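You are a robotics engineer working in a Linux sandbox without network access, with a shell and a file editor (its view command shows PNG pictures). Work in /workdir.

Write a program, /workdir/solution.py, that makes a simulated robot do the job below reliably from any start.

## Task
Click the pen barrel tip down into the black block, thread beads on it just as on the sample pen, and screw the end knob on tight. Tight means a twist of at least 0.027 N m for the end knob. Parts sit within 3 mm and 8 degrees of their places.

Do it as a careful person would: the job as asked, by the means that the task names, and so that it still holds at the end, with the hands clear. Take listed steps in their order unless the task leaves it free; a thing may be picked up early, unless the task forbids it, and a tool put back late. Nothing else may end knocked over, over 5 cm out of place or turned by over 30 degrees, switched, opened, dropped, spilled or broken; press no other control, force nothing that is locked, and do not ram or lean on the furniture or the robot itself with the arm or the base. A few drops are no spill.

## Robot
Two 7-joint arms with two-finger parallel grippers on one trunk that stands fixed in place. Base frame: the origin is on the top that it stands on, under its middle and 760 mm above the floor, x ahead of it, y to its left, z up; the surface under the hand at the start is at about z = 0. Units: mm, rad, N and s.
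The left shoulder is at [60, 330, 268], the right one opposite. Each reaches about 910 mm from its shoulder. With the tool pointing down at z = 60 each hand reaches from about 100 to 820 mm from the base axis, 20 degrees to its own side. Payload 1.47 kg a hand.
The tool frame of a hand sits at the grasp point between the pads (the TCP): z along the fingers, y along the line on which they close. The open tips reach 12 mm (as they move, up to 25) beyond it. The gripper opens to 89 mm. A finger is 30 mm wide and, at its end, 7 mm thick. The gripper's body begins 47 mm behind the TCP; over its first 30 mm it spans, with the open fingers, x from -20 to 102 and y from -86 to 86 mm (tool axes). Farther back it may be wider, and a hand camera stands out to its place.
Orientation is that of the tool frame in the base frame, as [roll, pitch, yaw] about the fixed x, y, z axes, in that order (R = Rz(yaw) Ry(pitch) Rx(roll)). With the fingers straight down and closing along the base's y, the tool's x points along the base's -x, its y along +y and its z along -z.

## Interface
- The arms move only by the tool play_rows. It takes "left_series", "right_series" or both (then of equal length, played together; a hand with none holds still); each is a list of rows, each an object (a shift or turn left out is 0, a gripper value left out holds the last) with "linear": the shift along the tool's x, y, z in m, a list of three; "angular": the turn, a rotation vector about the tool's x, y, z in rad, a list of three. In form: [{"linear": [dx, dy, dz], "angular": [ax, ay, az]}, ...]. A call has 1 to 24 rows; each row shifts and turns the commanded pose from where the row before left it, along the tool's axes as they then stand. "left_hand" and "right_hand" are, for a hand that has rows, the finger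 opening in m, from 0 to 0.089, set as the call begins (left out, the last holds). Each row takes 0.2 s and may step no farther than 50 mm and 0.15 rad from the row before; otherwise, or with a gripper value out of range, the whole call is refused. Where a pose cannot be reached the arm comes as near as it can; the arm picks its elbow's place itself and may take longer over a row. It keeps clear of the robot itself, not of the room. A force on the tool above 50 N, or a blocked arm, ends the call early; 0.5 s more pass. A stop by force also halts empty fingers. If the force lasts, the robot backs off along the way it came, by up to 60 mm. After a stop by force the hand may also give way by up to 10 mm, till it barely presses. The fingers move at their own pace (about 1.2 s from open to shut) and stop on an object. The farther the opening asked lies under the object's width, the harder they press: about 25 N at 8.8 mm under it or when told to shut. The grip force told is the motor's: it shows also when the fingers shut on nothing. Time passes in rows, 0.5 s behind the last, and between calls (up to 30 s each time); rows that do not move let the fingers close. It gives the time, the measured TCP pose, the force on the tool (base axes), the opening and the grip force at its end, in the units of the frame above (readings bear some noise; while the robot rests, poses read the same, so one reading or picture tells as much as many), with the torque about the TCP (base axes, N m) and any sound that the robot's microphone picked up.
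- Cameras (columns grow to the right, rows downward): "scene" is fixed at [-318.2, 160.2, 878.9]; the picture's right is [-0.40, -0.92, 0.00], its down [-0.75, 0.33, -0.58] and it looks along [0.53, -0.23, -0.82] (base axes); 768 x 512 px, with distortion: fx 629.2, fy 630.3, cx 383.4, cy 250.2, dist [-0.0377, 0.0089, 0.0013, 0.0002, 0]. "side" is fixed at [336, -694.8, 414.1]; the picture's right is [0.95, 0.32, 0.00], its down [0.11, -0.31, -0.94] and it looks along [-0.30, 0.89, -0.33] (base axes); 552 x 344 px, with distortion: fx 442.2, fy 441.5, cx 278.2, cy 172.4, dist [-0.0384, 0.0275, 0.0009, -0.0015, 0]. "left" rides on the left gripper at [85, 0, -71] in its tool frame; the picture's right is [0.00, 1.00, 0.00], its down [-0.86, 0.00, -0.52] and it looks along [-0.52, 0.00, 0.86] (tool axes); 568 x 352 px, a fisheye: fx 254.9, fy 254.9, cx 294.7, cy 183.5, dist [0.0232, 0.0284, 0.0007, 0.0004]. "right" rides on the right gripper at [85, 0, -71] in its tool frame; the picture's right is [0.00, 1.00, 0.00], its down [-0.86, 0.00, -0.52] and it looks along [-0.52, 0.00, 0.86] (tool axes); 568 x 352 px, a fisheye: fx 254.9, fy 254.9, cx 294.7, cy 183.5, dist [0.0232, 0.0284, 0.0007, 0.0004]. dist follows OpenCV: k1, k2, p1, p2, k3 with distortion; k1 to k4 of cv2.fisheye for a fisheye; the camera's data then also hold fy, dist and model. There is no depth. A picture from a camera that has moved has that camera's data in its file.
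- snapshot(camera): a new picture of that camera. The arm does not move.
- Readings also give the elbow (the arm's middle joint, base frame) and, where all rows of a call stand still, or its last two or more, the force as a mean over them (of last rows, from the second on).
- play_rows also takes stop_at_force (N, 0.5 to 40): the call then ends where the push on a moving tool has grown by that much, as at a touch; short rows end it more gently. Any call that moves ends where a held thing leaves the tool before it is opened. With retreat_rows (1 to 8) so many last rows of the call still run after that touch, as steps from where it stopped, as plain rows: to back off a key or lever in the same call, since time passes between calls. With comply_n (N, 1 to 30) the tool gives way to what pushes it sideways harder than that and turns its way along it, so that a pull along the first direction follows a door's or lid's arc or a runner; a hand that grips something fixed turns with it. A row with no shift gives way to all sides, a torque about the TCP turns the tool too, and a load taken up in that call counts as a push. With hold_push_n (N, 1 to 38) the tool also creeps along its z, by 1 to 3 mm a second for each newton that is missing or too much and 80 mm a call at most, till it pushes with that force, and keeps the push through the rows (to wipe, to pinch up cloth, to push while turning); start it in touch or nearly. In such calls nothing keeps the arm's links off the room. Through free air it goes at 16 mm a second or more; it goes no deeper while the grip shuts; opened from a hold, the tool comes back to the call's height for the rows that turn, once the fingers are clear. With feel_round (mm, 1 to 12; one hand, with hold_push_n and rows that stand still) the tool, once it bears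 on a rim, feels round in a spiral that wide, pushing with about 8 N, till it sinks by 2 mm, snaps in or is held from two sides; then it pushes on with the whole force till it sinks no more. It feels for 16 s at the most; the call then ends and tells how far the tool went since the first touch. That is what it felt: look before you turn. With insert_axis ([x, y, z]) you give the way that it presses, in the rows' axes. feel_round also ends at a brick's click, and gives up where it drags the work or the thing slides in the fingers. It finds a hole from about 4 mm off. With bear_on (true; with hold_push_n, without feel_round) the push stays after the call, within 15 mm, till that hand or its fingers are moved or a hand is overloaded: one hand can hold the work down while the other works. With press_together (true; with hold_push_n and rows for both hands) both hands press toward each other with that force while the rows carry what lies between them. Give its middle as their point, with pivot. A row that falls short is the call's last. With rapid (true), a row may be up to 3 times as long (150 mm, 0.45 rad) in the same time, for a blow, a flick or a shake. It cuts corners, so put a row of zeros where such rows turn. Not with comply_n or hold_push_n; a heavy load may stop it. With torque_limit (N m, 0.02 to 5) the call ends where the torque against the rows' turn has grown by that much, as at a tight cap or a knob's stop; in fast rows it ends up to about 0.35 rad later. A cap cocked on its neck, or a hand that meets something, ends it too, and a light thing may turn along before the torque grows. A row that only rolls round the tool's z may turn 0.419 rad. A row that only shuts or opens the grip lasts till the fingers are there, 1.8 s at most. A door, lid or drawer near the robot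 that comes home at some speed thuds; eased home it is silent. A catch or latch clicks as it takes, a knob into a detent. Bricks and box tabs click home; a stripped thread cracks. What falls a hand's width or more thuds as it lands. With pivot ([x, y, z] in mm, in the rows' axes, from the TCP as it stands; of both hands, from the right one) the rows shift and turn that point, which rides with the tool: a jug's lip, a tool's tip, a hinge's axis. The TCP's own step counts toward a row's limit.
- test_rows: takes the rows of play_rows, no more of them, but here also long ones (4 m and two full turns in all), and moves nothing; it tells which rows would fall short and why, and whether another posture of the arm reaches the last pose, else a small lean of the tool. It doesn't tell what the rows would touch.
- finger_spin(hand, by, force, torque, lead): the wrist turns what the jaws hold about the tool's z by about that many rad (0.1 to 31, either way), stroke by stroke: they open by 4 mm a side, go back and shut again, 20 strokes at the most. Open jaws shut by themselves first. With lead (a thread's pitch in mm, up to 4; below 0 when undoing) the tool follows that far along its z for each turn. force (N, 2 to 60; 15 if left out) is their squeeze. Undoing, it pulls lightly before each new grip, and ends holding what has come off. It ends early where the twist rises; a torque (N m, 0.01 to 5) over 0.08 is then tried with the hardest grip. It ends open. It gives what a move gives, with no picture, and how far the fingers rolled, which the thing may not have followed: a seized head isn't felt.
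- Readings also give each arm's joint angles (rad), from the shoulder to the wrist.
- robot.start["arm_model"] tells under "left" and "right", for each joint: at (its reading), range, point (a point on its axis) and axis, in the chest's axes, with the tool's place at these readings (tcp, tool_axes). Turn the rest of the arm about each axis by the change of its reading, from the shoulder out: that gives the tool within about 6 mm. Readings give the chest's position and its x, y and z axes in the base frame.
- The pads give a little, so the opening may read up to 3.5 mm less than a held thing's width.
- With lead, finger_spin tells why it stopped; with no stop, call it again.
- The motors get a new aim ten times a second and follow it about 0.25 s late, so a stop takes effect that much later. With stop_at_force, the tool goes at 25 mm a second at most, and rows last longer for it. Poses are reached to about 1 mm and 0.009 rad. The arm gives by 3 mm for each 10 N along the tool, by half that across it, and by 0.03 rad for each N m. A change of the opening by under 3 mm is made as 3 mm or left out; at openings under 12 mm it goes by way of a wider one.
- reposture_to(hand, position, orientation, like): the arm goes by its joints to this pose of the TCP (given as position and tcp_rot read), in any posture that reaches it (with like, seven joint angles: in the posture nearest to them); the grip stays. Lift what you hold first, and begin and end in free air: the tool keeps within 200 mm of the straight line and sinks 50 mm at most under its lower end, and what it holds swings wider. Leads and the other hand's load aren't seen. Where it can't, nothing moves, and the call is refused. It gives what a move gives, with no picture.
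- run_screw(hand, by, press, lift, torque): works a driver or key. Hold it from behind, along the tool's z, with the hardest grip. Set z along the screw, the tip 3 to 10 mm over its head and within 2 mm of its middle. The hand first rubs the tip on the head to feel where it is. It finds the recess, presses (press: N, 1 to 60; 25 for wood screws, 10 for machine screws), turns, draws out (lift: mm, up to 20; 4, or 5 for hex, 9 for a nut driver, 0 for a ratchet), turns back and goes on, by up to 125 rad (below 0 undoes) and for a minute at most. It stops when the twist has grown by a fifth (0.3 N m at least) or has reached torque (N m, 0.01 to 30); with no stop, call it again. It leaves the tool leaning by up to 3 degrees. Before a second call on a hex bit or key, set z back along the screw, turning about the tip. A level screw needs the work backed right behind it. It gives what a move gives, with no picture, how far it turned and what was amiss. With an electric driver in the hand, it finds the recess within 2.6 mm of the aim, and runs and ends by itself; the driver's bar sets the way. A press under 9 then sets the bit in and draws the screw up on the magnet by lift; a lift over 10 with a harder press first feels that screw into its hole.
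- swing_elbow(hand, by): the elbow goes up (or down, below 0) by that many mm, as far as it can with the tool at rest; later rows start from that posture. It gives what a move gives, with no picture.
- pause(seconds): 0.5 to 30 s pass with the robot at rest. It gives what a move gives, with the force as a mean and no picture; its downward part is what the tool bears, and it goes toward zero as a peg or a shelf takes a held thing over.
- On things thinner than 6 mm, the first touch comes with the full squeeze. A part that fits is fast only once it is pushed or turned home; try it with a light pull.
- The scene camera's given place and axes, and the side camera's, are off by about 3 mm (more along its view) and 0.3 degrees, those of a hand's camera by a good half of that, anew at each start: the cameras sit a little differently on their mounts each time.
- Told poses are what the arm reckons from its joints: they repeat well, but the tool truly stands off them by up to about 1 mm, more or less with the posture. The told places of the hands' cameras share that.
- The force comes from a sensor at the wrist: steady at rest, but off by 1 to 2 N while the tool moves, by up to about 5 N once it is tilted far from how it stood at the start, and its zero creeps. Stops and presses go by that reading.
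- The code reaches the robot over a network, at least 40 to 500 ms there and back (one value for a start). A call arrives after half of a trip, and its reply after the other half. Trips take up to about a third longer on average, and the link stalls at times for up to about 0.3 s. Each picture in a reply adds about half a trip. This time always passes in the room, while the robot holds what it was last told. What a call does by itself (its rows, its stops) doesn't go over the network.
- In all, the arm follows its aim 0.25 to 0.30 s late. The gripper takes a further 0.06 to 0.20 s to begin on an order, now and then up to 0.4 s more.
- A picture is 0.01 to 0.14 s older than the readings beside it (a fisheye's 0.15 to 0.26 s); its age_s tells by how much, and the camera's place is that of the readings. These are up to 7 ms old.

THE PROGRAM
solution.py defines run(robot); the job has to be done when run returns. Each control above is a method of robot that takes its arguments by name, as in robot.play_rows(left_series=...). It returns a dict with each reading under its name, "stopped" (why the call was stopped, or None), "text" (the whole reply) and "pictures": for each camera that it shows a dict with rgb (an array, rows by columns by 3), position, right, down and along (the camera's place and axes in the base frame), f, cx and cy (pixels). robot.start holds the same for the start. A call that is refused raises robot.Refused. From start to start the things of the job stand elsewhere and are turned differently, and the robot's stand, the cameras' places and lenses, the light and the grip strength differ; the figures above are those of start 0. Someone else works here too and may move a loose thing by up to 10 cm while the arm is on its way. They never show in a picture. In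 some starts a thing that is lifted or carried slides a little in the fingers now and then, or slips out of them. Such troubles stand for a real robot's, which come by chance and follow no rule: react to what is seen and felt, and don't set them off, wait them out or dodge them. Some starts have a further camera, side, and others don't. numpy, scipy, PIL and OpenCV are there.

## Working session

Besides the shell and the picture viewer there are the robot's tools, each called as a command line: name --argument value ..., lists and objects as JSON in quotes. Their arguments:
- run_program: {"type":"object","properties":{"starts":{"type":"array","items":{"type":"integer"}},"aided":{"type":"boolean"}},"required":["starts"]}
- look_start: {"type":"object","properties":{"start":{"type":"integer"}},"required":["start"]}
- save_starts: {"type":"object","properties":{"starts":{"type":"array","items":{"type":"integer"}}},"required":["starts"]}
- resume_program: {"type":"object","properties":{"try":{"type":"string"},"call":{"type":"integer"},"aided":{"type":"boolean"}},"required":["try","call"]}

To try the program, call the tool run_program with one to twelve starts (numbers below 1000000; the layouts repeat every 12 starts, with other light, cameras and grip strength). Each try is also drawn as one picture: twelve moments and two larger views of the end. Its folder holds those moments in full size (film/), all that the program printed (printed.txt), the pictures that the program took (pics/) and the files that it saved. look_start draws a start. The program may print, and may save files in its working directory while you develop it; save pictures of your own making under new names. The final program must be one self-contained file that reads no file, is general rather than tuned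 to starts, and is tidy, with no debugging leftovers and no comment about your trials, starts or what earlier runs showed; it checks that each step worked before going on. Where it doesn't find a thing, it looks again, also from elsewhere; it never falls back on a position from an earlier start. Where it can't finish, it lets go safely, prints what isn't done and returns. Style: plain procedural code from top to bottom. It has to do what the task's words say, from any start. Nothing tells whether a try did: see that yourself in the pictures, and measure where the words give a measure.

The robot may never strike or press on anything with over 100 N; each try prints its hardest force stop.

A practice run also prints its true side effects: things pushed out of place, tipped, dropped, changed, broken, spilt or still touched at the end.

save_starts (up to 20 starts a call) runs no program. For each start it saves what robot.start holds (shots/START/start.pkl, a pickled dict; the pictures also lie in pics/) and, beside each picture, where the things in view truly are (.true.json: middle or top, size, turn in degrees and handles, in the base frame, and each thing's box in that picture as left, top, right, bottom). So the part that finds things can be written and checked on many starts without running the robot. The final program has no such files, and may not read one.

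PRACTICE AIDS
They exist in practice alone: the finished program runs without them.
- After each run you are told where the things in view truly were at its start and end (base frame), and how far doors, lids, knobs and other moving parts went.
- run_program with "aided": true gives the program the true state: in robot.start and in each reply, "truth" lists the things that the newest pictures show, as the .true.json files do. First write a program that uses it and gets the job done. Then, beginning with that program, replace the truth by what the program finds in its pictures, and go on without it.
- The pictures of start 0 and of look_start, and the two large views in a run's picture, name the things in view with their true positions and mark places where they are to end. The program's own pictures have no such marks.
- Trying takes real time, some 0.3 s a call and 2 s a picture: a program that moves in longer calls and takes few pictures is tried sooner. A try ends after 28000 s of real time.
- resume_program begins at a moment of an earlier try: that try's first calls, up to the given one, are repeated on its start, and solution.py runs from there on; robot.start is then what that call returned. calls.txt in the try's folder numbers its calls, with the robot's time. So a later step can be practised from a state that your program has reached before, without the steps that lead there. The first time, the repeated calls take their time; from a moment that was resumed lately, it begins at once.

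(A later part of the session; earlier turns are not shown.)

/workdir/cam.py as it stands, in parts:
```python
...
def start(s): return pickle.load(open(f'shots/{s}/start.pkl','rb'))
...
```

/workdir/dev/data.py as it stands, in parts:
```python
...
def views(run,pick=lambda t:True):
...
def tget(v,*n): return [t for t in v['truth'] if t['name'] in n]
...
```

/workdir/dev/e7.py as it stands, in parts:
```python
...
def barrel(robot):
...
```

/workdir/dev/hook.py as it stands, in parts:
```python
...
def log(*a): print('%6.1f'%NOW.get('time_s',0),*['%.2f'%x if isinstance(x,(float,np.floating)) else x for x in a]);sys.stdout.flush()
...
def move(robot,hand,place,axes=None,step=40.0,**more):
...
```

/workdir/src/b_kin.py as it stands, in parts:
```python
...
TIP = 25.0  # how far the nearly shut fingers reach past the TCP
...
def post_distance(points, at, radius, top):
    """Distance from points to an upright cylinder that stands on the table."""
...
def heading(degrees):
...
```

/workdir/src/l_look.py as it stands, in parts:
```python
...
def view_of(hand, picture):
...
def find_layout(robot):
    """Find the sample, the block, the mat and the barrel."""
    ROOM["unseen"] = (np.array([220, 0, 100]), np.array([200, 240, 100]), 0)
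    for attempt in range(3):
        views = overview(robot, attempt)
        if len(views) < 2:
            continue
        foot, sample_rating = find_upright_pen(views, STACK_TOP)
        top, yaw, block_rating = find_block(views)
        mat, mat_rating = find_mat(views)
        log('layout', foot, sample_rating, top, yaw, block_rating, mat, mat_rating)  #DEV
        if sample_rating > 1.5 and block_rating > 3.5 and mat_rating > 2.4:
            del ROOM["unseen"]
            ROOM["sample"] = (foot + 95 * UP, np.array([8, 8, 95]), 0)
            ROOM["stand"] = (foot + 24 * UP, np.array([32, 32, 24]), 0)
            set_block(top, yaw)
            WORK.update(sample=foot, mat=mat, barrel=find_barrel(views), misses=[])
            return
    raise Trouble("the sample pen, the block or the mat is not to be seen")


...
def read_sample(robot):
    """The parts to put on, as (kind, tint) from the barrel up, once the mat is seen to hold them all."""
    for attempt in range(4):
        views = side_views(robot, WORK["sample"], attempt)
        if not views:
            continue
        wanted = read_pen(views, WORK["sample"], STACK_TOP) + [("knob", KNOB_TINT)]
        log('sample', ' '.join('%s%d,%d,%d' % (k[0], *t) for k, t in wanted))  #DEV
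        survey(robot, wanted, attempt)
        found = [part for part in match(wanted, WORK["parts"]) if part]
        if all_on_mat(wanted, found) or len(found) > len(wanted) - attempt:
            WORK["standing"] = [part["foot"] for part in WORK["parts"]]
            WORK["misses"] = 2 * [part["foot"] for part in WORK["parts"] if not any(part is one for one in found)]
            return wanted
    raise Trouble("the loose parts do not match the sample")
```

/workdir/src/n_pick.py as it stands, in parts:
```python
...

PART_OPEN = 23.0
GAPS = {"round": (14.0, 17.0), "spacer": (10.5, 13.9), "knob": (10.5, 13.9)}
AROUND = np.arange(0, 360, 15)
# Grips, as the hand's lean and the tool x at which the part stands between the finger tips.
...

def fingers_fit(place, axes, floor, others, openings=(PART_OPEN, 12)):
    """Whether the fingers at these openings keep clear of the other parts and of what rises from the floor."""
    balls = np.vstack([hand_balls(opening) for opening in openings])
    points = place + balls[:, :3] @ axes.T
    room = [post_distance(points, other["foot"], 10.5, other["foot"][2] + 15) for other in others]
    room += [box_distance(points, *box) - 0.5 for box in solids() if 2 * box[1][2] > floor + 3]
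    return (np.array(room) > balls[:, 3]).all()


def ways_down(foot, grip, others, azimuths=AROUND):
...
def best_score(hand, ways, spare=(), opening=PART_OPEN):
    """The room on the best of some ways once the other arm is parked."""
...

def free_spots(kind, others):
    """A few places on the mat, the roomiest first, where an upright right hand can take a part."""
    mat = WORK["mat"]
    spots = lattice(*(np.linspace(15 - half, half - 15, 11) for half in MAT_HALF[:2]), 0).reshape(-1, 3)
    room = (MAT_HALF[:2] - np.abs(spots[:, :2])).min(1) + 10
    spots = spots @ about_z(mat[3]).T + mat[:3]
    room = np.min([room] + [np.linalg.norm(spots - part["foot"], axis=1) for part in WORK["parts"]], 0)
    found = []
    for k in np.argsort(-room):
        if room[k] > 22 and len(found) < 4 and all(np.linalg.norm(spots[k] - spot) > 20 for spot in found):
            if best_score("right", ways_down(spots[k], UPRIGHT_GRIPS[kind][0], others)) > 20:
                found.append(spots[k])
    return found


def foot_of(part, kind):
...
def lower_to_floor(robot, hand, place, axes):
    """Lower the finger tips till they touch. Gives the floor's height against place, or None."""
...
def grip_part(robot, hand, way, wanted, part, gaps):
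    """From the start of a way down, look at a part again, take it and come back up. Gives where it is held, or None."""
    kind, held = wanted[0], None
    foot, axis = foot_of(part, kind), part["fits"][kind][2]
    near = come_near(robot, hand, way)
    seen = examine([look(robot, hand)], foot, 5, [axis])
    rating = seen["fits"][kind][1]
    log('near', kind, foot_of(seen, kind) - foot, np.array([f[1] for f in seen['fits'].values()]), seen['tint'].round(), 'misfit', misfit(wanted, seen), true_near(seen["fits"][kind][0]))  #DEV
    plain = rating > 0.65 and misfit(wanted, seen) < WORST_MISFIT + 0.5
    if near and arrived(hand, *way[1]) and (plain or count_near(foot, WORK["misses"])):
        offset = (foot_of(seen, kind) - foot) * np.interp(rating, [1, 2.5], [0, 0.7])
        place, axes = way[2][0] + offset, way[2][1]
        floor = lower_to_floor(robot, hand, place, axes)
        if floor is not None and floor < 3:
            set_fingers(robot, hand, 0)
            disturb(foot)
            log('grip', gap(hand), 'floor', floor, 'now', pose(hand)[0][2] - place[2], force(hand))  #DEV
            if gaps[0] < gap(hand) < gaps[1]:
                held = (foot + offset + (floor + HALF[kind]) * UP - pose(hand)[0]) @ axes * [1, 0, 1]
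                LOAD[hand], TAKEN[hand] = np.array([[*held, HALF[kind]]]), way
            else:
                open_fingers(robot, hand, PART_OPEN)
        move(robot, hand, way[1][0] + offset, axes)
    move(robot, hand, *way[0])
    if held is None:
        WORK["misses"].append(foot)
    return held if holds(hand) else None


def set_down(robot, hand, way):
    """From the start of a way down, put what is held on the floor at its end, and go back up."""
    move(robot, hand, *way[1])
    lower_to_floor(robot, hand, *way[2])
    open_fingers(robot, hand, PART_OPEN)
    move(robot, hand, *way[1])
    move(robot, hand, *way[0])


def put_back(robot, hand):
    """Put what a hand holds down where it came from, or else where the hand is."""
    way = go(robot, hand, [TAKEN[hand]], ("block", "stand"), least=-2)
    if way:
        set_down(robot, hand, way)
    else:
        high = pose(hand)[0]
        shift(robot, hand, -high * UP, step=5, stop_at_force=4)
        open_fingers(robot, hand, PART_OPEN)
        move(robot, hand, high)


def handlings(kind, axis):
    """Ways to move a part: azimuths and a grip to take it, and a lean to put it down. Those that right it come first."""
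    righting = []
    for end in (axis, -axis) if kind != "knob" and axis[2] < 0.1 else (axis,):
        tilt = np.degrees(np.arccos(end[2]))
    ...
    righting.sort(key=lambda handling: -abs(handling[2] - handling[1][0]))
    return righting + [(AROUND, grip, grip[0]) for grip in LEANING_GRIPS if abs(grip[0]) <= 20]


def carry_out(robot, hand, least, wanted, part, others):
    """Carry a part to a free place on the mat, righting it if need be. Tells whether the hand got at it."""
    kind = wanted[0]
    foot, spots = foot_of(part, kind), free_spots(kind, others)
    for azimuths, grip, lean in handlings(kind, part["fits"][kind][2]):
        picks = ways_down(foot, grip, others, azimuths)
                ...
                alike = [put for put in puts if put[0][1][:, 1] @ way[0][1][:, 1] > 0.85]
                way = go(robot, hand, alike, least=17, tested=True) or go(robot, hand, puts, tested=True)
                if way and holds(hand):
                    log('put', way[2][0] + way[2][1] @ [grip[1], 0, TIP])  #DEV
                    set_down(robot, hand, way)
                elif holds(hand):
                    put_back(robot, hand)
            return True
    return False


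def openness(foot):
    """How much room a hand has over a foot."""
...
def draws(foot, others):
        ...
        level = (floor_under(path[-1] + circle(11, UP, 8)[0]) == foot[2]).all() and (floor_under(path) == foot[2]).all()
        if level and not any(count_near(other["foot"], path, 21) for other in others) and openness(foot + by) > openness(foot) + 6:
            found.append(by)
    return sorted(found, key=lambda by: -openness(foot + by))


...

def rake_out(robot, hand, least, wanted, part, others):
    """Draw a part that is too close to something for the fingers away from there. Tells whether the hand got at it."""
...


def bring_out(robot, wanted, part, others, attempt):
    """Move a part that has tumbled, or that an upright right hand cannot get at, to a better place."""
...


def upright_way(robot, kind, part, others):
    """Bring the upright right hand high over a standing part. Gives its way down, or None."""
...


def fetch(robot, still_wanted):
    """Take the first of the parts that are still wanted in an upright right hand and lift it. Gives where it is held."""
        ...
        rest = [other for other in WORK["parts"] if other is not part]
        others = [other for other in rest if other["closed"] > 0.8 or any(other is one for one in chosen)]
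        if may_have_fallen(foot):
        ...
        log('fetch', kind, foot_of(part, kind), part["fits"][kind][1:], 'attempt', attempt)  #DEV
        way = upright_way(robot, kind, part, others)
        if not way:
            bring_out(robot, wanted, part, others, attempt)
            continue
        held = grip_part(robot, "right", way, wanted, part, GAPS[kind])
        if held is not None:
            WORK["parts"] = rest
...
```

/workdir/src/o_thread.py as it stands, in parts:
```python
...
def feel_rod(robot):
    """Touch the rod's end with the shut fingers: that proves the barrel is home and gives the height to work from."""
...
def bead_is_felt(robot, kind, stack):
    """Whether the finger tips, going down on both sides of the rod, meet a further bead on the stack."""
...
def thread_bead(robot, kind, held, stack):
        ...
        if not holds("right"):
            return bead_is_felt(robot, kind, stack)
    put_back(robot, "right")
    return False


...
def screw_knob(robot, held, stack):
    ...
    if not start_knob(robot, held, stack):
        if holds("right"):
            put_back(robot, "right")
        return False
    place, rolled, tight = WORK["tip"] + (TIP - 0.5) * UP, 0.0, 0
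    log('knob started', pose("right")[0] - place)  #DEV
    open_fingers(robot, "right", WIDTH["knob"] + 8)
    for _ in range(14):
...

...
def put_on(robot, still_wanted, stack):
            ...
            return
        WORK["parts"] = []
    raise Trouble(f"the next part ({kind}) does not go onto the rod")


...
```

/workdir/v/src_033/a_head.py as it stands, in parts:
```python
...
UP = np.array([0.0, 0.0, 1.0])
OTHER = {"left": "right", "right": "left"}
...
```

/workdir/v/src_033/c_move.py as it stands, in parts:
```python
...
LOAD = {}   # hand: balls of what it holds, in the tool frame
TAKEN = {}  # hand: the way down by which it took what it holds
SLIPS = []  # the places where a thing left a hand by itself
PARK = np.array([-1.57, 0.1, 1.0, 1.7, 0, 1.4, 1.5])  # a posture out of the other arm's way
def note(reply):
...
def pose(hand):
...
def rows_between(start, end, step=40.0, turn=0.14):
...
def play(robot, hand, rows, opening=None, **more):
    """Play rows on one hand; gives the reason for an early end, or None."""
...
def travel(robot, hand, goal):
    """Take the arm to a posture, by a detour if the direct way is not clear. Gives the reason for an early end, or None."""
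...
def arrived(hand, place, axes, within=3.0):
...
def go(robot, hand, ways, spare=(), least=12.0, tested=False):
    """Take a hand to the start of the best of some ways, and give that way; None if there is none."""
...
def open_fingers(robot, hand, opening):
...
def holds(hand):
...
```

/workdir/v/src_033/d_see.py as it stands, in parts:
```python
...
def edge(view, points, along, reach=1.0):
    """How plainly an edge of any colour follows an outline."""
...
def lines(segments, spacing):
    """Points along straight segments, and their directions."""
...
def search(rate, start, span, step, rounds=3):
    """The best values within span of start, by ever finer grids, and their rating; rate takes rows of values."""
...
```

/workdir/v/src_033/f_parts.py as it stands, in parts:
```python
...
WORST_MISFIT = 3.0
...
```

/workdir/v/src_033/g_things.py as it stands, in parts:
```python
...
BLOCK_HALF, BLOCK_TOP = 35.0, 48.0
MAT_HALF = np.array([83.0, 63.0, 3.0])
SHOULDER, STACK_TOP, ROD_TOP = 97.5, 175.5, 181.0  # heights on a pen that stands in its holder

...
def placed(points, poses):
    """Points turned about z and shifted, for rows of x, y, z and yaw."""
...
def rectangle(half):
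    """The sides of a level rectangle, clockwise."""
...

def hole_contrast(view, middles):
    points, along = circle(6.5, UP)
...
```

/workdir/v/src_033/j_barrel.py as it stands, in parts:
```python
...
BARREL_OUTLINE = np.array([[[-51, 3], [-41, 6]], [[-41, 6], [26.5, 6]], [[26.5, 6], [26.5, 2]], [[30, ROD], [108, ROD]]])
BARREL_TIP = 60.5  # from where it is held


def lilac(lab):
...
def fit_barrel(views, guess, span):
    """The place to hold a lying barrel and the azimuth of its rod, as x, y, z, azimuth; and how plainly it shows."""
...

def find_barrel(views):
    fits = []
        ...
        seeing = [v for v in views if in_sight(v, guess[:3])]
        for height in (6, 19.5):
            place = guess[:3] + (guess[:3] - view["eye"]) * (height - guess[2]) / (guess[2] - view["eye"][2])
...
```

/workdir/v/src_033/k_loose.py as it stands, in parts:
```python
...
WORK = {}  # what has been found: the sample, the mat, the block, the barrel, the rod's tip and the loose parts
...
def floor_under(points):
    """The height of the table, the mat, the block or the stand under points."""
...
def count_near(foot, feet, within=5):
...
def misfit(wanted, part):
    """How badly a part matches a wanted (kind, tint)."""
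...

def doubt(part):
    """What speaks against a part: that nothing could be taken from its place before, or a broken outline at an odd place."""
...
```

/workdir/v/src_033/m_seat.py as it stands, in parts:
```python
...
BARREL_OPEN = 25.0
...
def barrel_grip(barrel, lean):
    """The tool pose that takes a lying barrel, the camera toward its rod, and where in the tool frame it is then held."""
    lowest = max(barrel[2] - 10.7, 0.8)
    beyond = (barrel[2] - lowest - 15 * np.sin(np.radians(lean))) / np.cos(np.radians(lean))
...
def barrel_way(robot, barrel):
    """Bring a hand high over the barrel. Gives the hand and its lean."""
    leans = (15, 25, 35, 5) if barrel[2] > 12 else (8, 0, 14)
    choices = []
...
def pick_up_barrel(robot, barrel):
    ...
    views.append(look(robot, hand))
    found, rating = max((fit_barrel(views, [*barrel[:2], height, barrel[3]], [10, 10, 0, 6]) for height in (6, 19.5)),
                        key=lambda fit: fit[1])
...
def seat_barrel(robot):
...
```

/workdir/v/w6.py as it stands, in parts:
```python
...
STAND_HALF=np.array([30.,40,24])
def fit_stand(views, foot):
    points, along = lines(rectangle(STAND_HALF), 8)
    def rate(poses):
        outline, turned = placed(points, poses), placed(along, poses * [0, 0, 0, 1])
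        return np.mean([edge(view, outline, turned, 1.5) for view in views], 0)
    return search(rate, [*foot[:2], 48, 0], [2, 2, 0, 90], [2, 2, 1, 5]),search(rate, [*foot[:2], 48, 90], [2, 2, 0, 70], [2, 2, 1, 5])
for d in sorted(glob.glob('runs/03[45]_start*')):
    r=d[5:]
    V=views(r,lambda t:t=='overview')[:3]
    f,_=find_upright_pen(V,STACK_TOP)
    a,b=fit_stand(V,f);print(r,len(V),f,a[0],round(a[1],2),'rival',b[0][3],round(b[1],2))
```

```bash
cd /workdir && cat > v/w8.py <<'E'
import glob,re,numpy as np
out=[]
for d in sorted(glob.glob('runs/0[23]*_start*')):
    try: L=open(d+'/log.txt').read().split('\n')
    except Exception: continue
    blk=[l for l in L if '  want' in l][:10]
    if len(blk)<10: continue
    T=[]
    for x in blk:
        m=re.search(r'ratings \[.*?\] \[(.*?)\]',x);T.append(np.array(m[1].split(),float) if m else np.zeros(3))
    out.append((min(T[1][2],T[7][2])-max(T[3][2],T[5][2]),d[5:],T[1],T[7],T[3],T[5],'pink',T[6],'purple',T[8],'black',T[4]))
out.sort(key=lambda r:r[0]);print(len(out))
for r in out[:8]: print(*r)
print(np.percentile([r[0] for r in out],[10,50,90]))
E
python3 v/w8.py
```

```text
47
-1.0 025_start120 [ 87. -24.  55.] [76. 22. 18.] [88.  1.  8.] [87.  5. 19.] pink [83. 54.  5.] purple [88. 26. -9.] black [69.  4.  7.]
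20.0 035_start199 [85.  9. 58.] [91.  1. 36.] [80.  3. 16.] [92.  0.  5.] pink [87. 43. 13.] purple [ 77.  54. -44.] black [69.  4. 17.]
31.0 034_start188 [84. 14. 63.] [89.  3. 45.] [82.  5. 14.] [91.  1.  4.] pink [86. 47. 13.] purple [ 78.  55. -45.] black [70.  6. 14.]
32.0 032_start168 [84. 12. 57.] [86.  9. 41.] [87.  2.  9.] [89.  3.  8.] pink [89. 39. 10.] purple [ 79.  51. -43.] black [72.  5. 12.]
32.0 035_start202 [86.  8. 59.] [89.  6. 43.] [82.  2. 11.] [91.  0.  2.] pink [88. 42.  7.] purple [ 78.  56. -54.] black [71.  3.  9.]
34.0 029_start142 [82. 10. 62.] [83.  8. 46.] [77.  4. 12.] [84.  2.  6.] pink [82. 46. 10.] purple [ 74.  57. -49.] black [66.  5. 10.]
35.0 029_start143 [85. 13. 63.] [87. 13. 50.] [83.  6. 15.] [90.  3.  9.] pink [89. 41. 11.] purple [ 79.  56. -43.] black [72.  7. 14.]
35.0 034_start187 [85. 10. 63.] [88.  2. 47.] [91.  0.  3.] [81.  3. 12.] pink [86. 44.  9.] purple [ 78.  56. -51.] black [70.  4. 10.]
[33.2 42.  50.4]
```

```bash
cd /workdir && cp -r src v/src_035 && python3 - <<'E'
import re
def sub(f,a,b,n=1):
    s=open(f).read();assert s.count(a)==n,(f,a,s.count(a));open(f,'w').write(s.replace(a,b))
g='src/g_things.py'
sub(g,'MAT_HALF = np.array([83.0, 63.0, 3.0])\n','STAND_HALF = np.array([30.0, 40.0, 24.0])\nMAT_HALF = np.array([83.0, 63.0, 3.0])\n')
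sub(g,'def hole_contrast(view, middles):','''def fit_stand(views, foot):
    """The box of the stand that holds the sample at a foot."""
    points, along = lines(rectangle(STAND_HALF), 8)

    def rate(poses):
        outline, turned = placed(points, poses), placed(along, poses * [0, 0, 0, 1])
        return np.mean([edge(view, outline, turned, 1.5) for view in views], 0)

    best, _ = search(rate, [*foot[:2], STAND_HALF[2], 0], [2, 2, 0, 90], [2, 2, 1, 5])
    return best[:3], STAND_HALF + [0.5, 0.5, 0], best[3]


def hole_contrast(view, middles):''')
sub(g,'''    points, along = lines(rectangle(STAND_HALF), 8)
''','''    points, along = lines(np.add(rectangle(STAND_HALF), STAND_HALF * UP), 8)
''')
l='src/l_look.py'
sub(l,'ROOM["stand"] = (foot + 24 * UP, np.array([32, 32, 24]), 0)','ROOM["stand"] = fit_stand(views, foot)')
sub(l,'''            WORK["standing"] = [part["foot"] for part in WORK["parts"]]
''','''            WORK["colours"] = [colour for kind, colour in wanted if kind == "round"]
            WORK["standing"] = [part["foot"] for part in WORK["parts"]]
''')
k='src/k_loose.py'
sub(k,'def doubt(part):','''def mistaken(wanted, part):
    """Whether a part taken for a round bead plainly has the colour of another one; the metal parts glare too much to tell."""
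    nearest = np.linalg.norm(WORK["colours"] - part["tint"], axis=1).min()
    return wanted[0] == "round" and np.linalg.norm(wanted[1] - part["tint"]) > nearest + 25


def doubt(part):''')
n='src/n_pick.py'
sub(n,'''def fingers_fit(place, axes, floor, others, openings=(PART_OPEN, 12)):
    """Whether the fingers at these openings keep clear of the other parts and of what rises from the floor."""''','''def fingers_fit(place, axes, floor, others, openings=(PART_OPEN, 12)):
    """Whether the fingers at these openings keep clear of what rises from the floor, and of others, given as (foot, radius)."""''')
sub(n,'room = [post_distance(points, other["foot"], 10.5, other["foot"][2] + 15) for other in others]','room = [post_distance(points, foot, radius, foot[2] + 15) for foot, radius in others]')
sub(n,'''    plain = rating > 0.65 and misfit(wanted, seen) < WORST_MISFIT + 0.5
    if near and arrived(hand, *way[1]) and (plain or count_near(foot, WORK["misses"])):''','''    plain = rating > 0.65 and misfit(wanted, seen) < WORST_MISFIT + 0.5
    if near and arrived(hand, *way[1]) and (plain or count_near(foot, WORK["misses"])) and not mistaken(wanted, seen):''')
sub(n,'''def put_back(robot, hand):
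    """Put what a hand holds down where it came from, or else where the hand is."""
    way = go(robot, hand, [TAKEN[hand]], ("block", "stand"), least=-2)
''','''def put_down(robot, hand, ways=()):
    """Put what a hand holds down by one of some ways, or else where it came from, or else where the hand is."""
    way = go(robot, hand, ways, tested=True) or go(robot, hand, [TAKEN[hand]], ("block", "stand"), least=-2)
''')
sub(n,'''                way = go(robot, hand, alike, least=17, tested=True) or go(robot, hand, puts, tested=True)
                if way and holds(hand):
                    log('put', way[2][0] + way[2][1] @ [grip[1], 0, TIP])  #DEV
                    set_down(robot, hand, way)
                elif holds(hand):
                    put_back(robot, hand)
''','''                put_down(robot, hand, alike if best_score(hand, alike) > 17 else puts)
''')
sub(n,'''    if way:
        set_down(robot, hand, way)
    else:
''','''    if way:
        log('put', way[2][0] + way[2][1] @ [0, 0, TIP], holds(hand))  #DEV
        move(robot, hand, *way[1])
        lower_to_floor(robot, hand, *way[2])
        open_fingers(robot, hand, PART_OPEN)
        move(robot, hand, *way[1])
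        move(robot, hand, *way[0])
    else:
''')
s=open(n).read();a=s.index('def set_down(');b=s.index('def put_down(');open(n,'w').write(s[:a]+s[b:])
sub(n,'def handlings(kind, axis):','def handlings(kind, axis, steepest):')
sub(n,'if abs(grip[0]) <= 20]','if abs(grip[0]) <= steepest]')
sub(n,'def carry_out(robot, hand, least, wanted, part, others):','def carry_out(robot, hand, least, wanted, part, others, steepest):')
sub(n,'in handlings(kind, part["fits"][kind][2]):','in handlings(kind, part["fits"][kind][2], steepest):')
sub(n,'''        if level and not any(count_near(other["foot"], path, 21) for other in others) and openness(foot + by) > openness(foot) + 6:
''','''        free = not any(count_near(other, path, 2 * radius) for other, radius in others)
        if level and free and openness(foot + by) > openness(foot) + 6:
''')
sub(n,'def rake_out(robot, hand, least, wanted, part, others):','def rake_out(robot, hand, least, kind, part, others):')
sub(n,'''at it."""
    kind = wanted[0]
    foot = foot_of(part, kind)
''','''at it."""
    foot = foot_of(part, kind)
''')
s=open(n).read();a=s.index('def bring_out(');b=s.index('def upright_way(')
s=s[:a]+'''def bring_out(robot, wanted, part, others, steepest, rake_first):
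    """Move a part that has tumbled, or that an upright right hand cannot get at, to a better place. Tells whether a hand got at it."""
    for least, hand in ((17, "right"), (17, "left"), (9, "right"), (9, "left")):
        for rake in (rake_first, not rake_first):
            if (rake_out(robot, hand, least, wanted[0], part, others) if rake
                    else carry_out(robot, hand, least, wanted, part, others, steepest)):
                return True
    return False


'''+s[b:]
a=s.index('def fetch(')
s=s[:a]+'''def take(robot, wanted, part, feet, attempt):
    """Take a part from among others at these feet and give where it is held; or else move it to a better place and give None."""
    for berth, steepest in ((BERTH, 20), (8.5, 45), (7, 45)):
        others = [(foot, berth) for foot in feet]
        way = upright_way(robot, wanted[0], part, others)
        if way:
            return grip_part(robot, "right", way, wanted, part, GAPS[wanted[0]])
        if bring_out(robot, wanted, part, others, steepest, attempt % 3 == 2):
            return None
        log('no handling', part["foot"], berth)  #DEV
    WORK["misses"].append(part["foot"])
    return None


'''+s[a:]
open(n,'w').write(s)
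sub(n,'others = [other for other in rest if other["closed"] > 0.8 or any(other is one for one in chosen)]','feet = [other["foot"] for other in rest if other["closed"] > 0.8 or any(other is one for one in chosen)]')
sub(n,'''        way = upright_way(robot, kind, part, others)
        if not way:
            bring_out(robot, wanted, part, others, attempt)
            continue
        held = grip_part(robot, "right", way, wanted, part, GAPS[kind])
''','''        held = take(robot, wanted, part, feet, attempt)
''')
sub(n,'PART_OPEN = 23.0\n','PART_OPEN = 23.0\nBERTH = 10.5  # how far the fingers keep from the middle of another part, if they can\n')
sub(n,'''def free_spots(kind, others):
    """A few places on the mat, the roomiest first, where an upright right hand can take a part."""''','''def free_spots(kind, others):
    """A few places on the mat, the roomiest first, where an upright right hand can take a part."""''')
o='src/o_thread.py'
sub(o,'''            return bead_is_felt(robot, kind, stack)
    put_back(robot, "right")
''','''            return bead_is_felt(robot, kind, stack)
''')
sub(o,'''        if holds("right"):
            put_back(robot, "right")
        return False
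''','''        return False
''')
sub(o,'''            return
        WORK["parts"] = []
''','''            return
        if holds("right"):
            others = [(part["foot"], BERTH) for part in WORK["parts"]]
            put_down(robot, "right", [way for spot in free_spots(kind, others) for way in ways_down(spot, (0, held[0]), others)])
        WORK["parts"] = []
''')
sub(o,'put_back(robot, hand)','put_down(robot, hand)')
E
grep -n "put_back\|set_down" src/*.py dev/*.py; ./mk.sh dev/hook.py && sed -n '/^def put_down/,/^def handlings/p' src/n_pick.py
```

```text
def put_down(robot, hand, ways=()):
    """Put what a hand holds down by one of some ways, or else where it came from, or else where the hand is."""
    way = go(robot, hand, ways, tested=True) or go(robot, hand, [TAKEN[hand]], ("block", "stand"), least=-2)
    if way:
        log('put', way[2][0] + way[2][1] @ [0, 0, TIP], holds(hand))  #DEV
        move(robot, hand, *way[1])
        lower_to_floor(robot, hand, *way[2])
        open_fingers(robot, hand, PART_OPEN)
        move(robot, hand, *way[1])
        move(robot, hand, *way[0])
    else:
        high = pose(hand)[0]
        shift(robot, hand, -high * UP, step=5, stop_at_force=4)
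        open_fingers(robot, hand, PART_OPEN)
        move(robot, hand, high)


def handlings(kind, axis, steepest):
```

```bash
cd /workdir && python3 - <<'E'
def sub(f,a,b,n=1):
    s=open(f).read();assert s.count(a)==n,(f,a,s.count(a));open(f,'w').write(s.replace(a,b))
n='src/n_pick.py'
sub(n,'''least=-2)
    if way:
        log('put',''','''least=-2)
    if not holds(hand):
        return
    if way:
        log('put',''')
E
grep -h "SLIP \[" runs/0*/log.txt | wc -l; grep "SLIP \[" runs/0*/log.txt | cut -c1-220; grep -l "left the tool" runs/0*/printed.txt runs/0*/log.txt | wc -l; ls runs | wc -l
```

```text
5
runs/030_start156/log.txt: 608.9 SLIP [146.8  60.9 240.9] stopped (right hand): the held thing left the tool; the commanded pose is now the measured one
runs/033_start156/log.txt: 255.3 SLIP [ 31.1 121.4 281.5] stopped in row 6 (right hand): the held thing left the tool; the commanded pose is now the measured one
runs/034_start180/log.txt: 731.8 SLIP [-171.8  252.6  567.5] stopped (right hand): the held thing left the tool; the commanded pose is now the measured one
runs/034_start182/log.txt: 354.5 SLIP [-29.5 108.6 283.8] stopped in row 6 (right hand): the held thing left the tool; the commanded pose is now the measured one
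runs/035_start195/log.txt: 218.4 SLIP [101.8 -60.3 223.4] stopped in row 1 (right hand): the held thing left the tool; the commanded pose is now the measured one
6
98
```

```bash
cd /workdir && cat > v/w9.py <<'E'
exec(open('/workdir/dev/data.py').read())
for d in sorted(glob.glob('runs/034_start*')):
    r=d[5:]
    V=views(r,lambda t:t=='pick_up_barrel')[:2]
    t=tget(V[0],'pen barrel')[0]
    l=[x for x in open(d+'/log.txt') if 'barrel near' in x][0];g=np.array(l.split('[')[1].split(']')[0].split(),float)
    t0=time.time()
    f,rt=fit_barrel(V,[g[0]+3,g[1]-3,13,g[3]+2],[10,10,7,6])
    print(r,g,f,round(rt,2),t['centre'],t['size'],t['tilt'],round(time.time()-t0,1))
E
python3 v/w9.py
```

```text
034_start180 [  73.12 -128.24   19.5    35.49] [  74.12 -127.49   20.72   35.49] 5.31 [93.0, -114.0, 20.0] [11.0, 13.0, 171.0] 90 0.4
034_start181 [  65.95 -115.05   19.5    -1.28] [  66.45 -115.05   19.91   -1.28] 4.26 [90.0, -115.0, 20.0] [11.0, 13.0, 171.0] 90 0.4
034_start182 [  54.07 -194.95   19.5    19.59] [  54.32 -194.95   20.72   19.59] 4.33 [79.0, -187.0, 20.0] [11.0, 13.0, 171.0] 90 0.3
034_start183 [ -59.38 -141.85   19.5   -33.76] [ -59.38 -141.85   19.5   -33.76] 4.52 [-39.0, -155.0, 20.0] [11.0, 13.0, 171.0] 90 0.4
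034_start184 [  69.98 -110.78   19.5   -32.08] [  70.73 -111.53   21.12  -31.83] 4.44 [90.0, -124.0, 20.0] [11.0, 13.0, 171.0] 90 0.4
034_start185 [  15.4  -173.73   19.5    16.01] [  16.15 -173.48   20.72   16.01] 4.78 [40.0, -167.0, 20.0] [11.0, 13.0, 171.0] 90 0.4
034_start186 [ 116.33 -101.15   19.5   -25.08] [ 117.58 -101.65   21.12  -25.08] 4.2 [142.0, -113.0, 20.0] [11.0, 13.0, 171.0] 90 0.4
034_start187 [  19.86 -104.48   19.5   -20.33] [  22.11 -105.23   21.94  -20.33] 4.49 [43.0, -113.0, 20.0] [11.0, 13.0, 171.0] 90 0.4
034_start188 [ 15.6  -94.54  19.5    4.28] [ 14.1  -94.79  18.69   4.28] 5.16 [40.0, -93.0, 20.0] [11.0, 13.0, 171.0] 90 0.4
034_start189 [ 105.1  -104.06   19.5    -2.72] [ 103.6  -104.06   10.56   -2.72] 3.99 [129.0, -106.0, 20.0] [11.0, 13.0, 171.0] 90 0.4
034_start190 [  86.78 -127.11   19.5    17.8 ] [  88.28 -126.61   19.09   17.8 ] 4.93 [111.0, -119.0, 20.0] [11.0, 13.0, 171.0] 90 0.4
034_start191 [  30.85 -122.03   19.5     5.27] [  24.35 -122.78   14.62    5.27] 4.22 [54.0, -120.0, 20.0] [11.0, 13.0, 171.0] 90 0.4
```

```bash
cd /workdir && python3 - <<'E'
def sub(f,a,b,n=1):
    s=open(f).read();assert s.count(a)==n,(f,a,s.count(a));open(f,'w').write(s.replace(a,b))
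j='src/j_barrel.py'
sub(j,'BARREL_TIP = 60.5  # from where it is held\n','BARREL_TIP = 60.5  # from where it is held\nON_REST = 19.5  # the height of its axis while it lies on its rest\n')
sub(j,'def find_barrel(views):','''def barrel_heights(place):
    """The heights at which a barrel may lie at a place."""
    return floor_under(place[:3]) + 6, ON_REST


def find_barrel(views):''')
sub(j,'for height in (6, 19.5):','for height in barrel_heights(guess):')
m='src/m_seat.py'
sub(m,'lowest = max(barrel[2] - 10.7, 0.8)','lowest = barrel[2] - (10.7 if barrel[2] == ON_REST else 5.2)')
sub(m,'if barrel[2] > 12 else','if barrel[2] == ON_REST else')
sub(m,'for height in (6, 19.5)),','for height in barrel_heights(barrel)),')
l='src/l_look.py'
sub(l,'''            WORK.update(sample=foot, mat=mat, barrel=find_barrel(views), misses=[])
''','''            WORK.update(sample=foot, mat=mat, misses=[])
            WORK["barrel"] = find_barrel(views)
''')
E
cat > dev/s6.py <<'E'
real_go=go;DROPS=[];CH=np.random.default_rng();GOES=[];AT=CH.choice([1,1,2,2,3,3])
def drop(robot,hand,why):
    LOAD.pop(hand);a=pose(hand);by=20*heading(CH.uniform(0,360))
    play(robot,hand,rows_between(a,(a[0]+by,a[1]),step=7),BARREL_OPEN)
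    SLIPS.append(pose(hand)[0]*[1,1,0]);DROPS.append(1);log('SLIP on purpose',why,pose(hand)[0])
def go(robot,hand,ways,*a,**k):
    if holds(hand) and not DROPS:
        GOES.append(1)
        if len(GOES)==AT: drop(robot,hand,AT)
    way=real_go(robot,hand,ways,*a,**k)
    if holds(hand) and not DROPS and AT==3 and len(GOES)==2: drop(robot,hand,AT)
    return way
def trial(robot):
    note(robot.start)
    for hand in OTHER: view_of(hand, robot.start["pictures"][hand])
    try:
        find_layout(robot);seat_barrel(robot);feel_rod(robot);print('Done')
    except Trouble as t:
        print('Not done',t)
        for hand in list(LOAD): put_down(robot,hand)
    for hand in OTHER: travel(robot, hand, PARK)
E
./mk.sh dev/hook.py dev/s6.py
```

```text
(no output)
```

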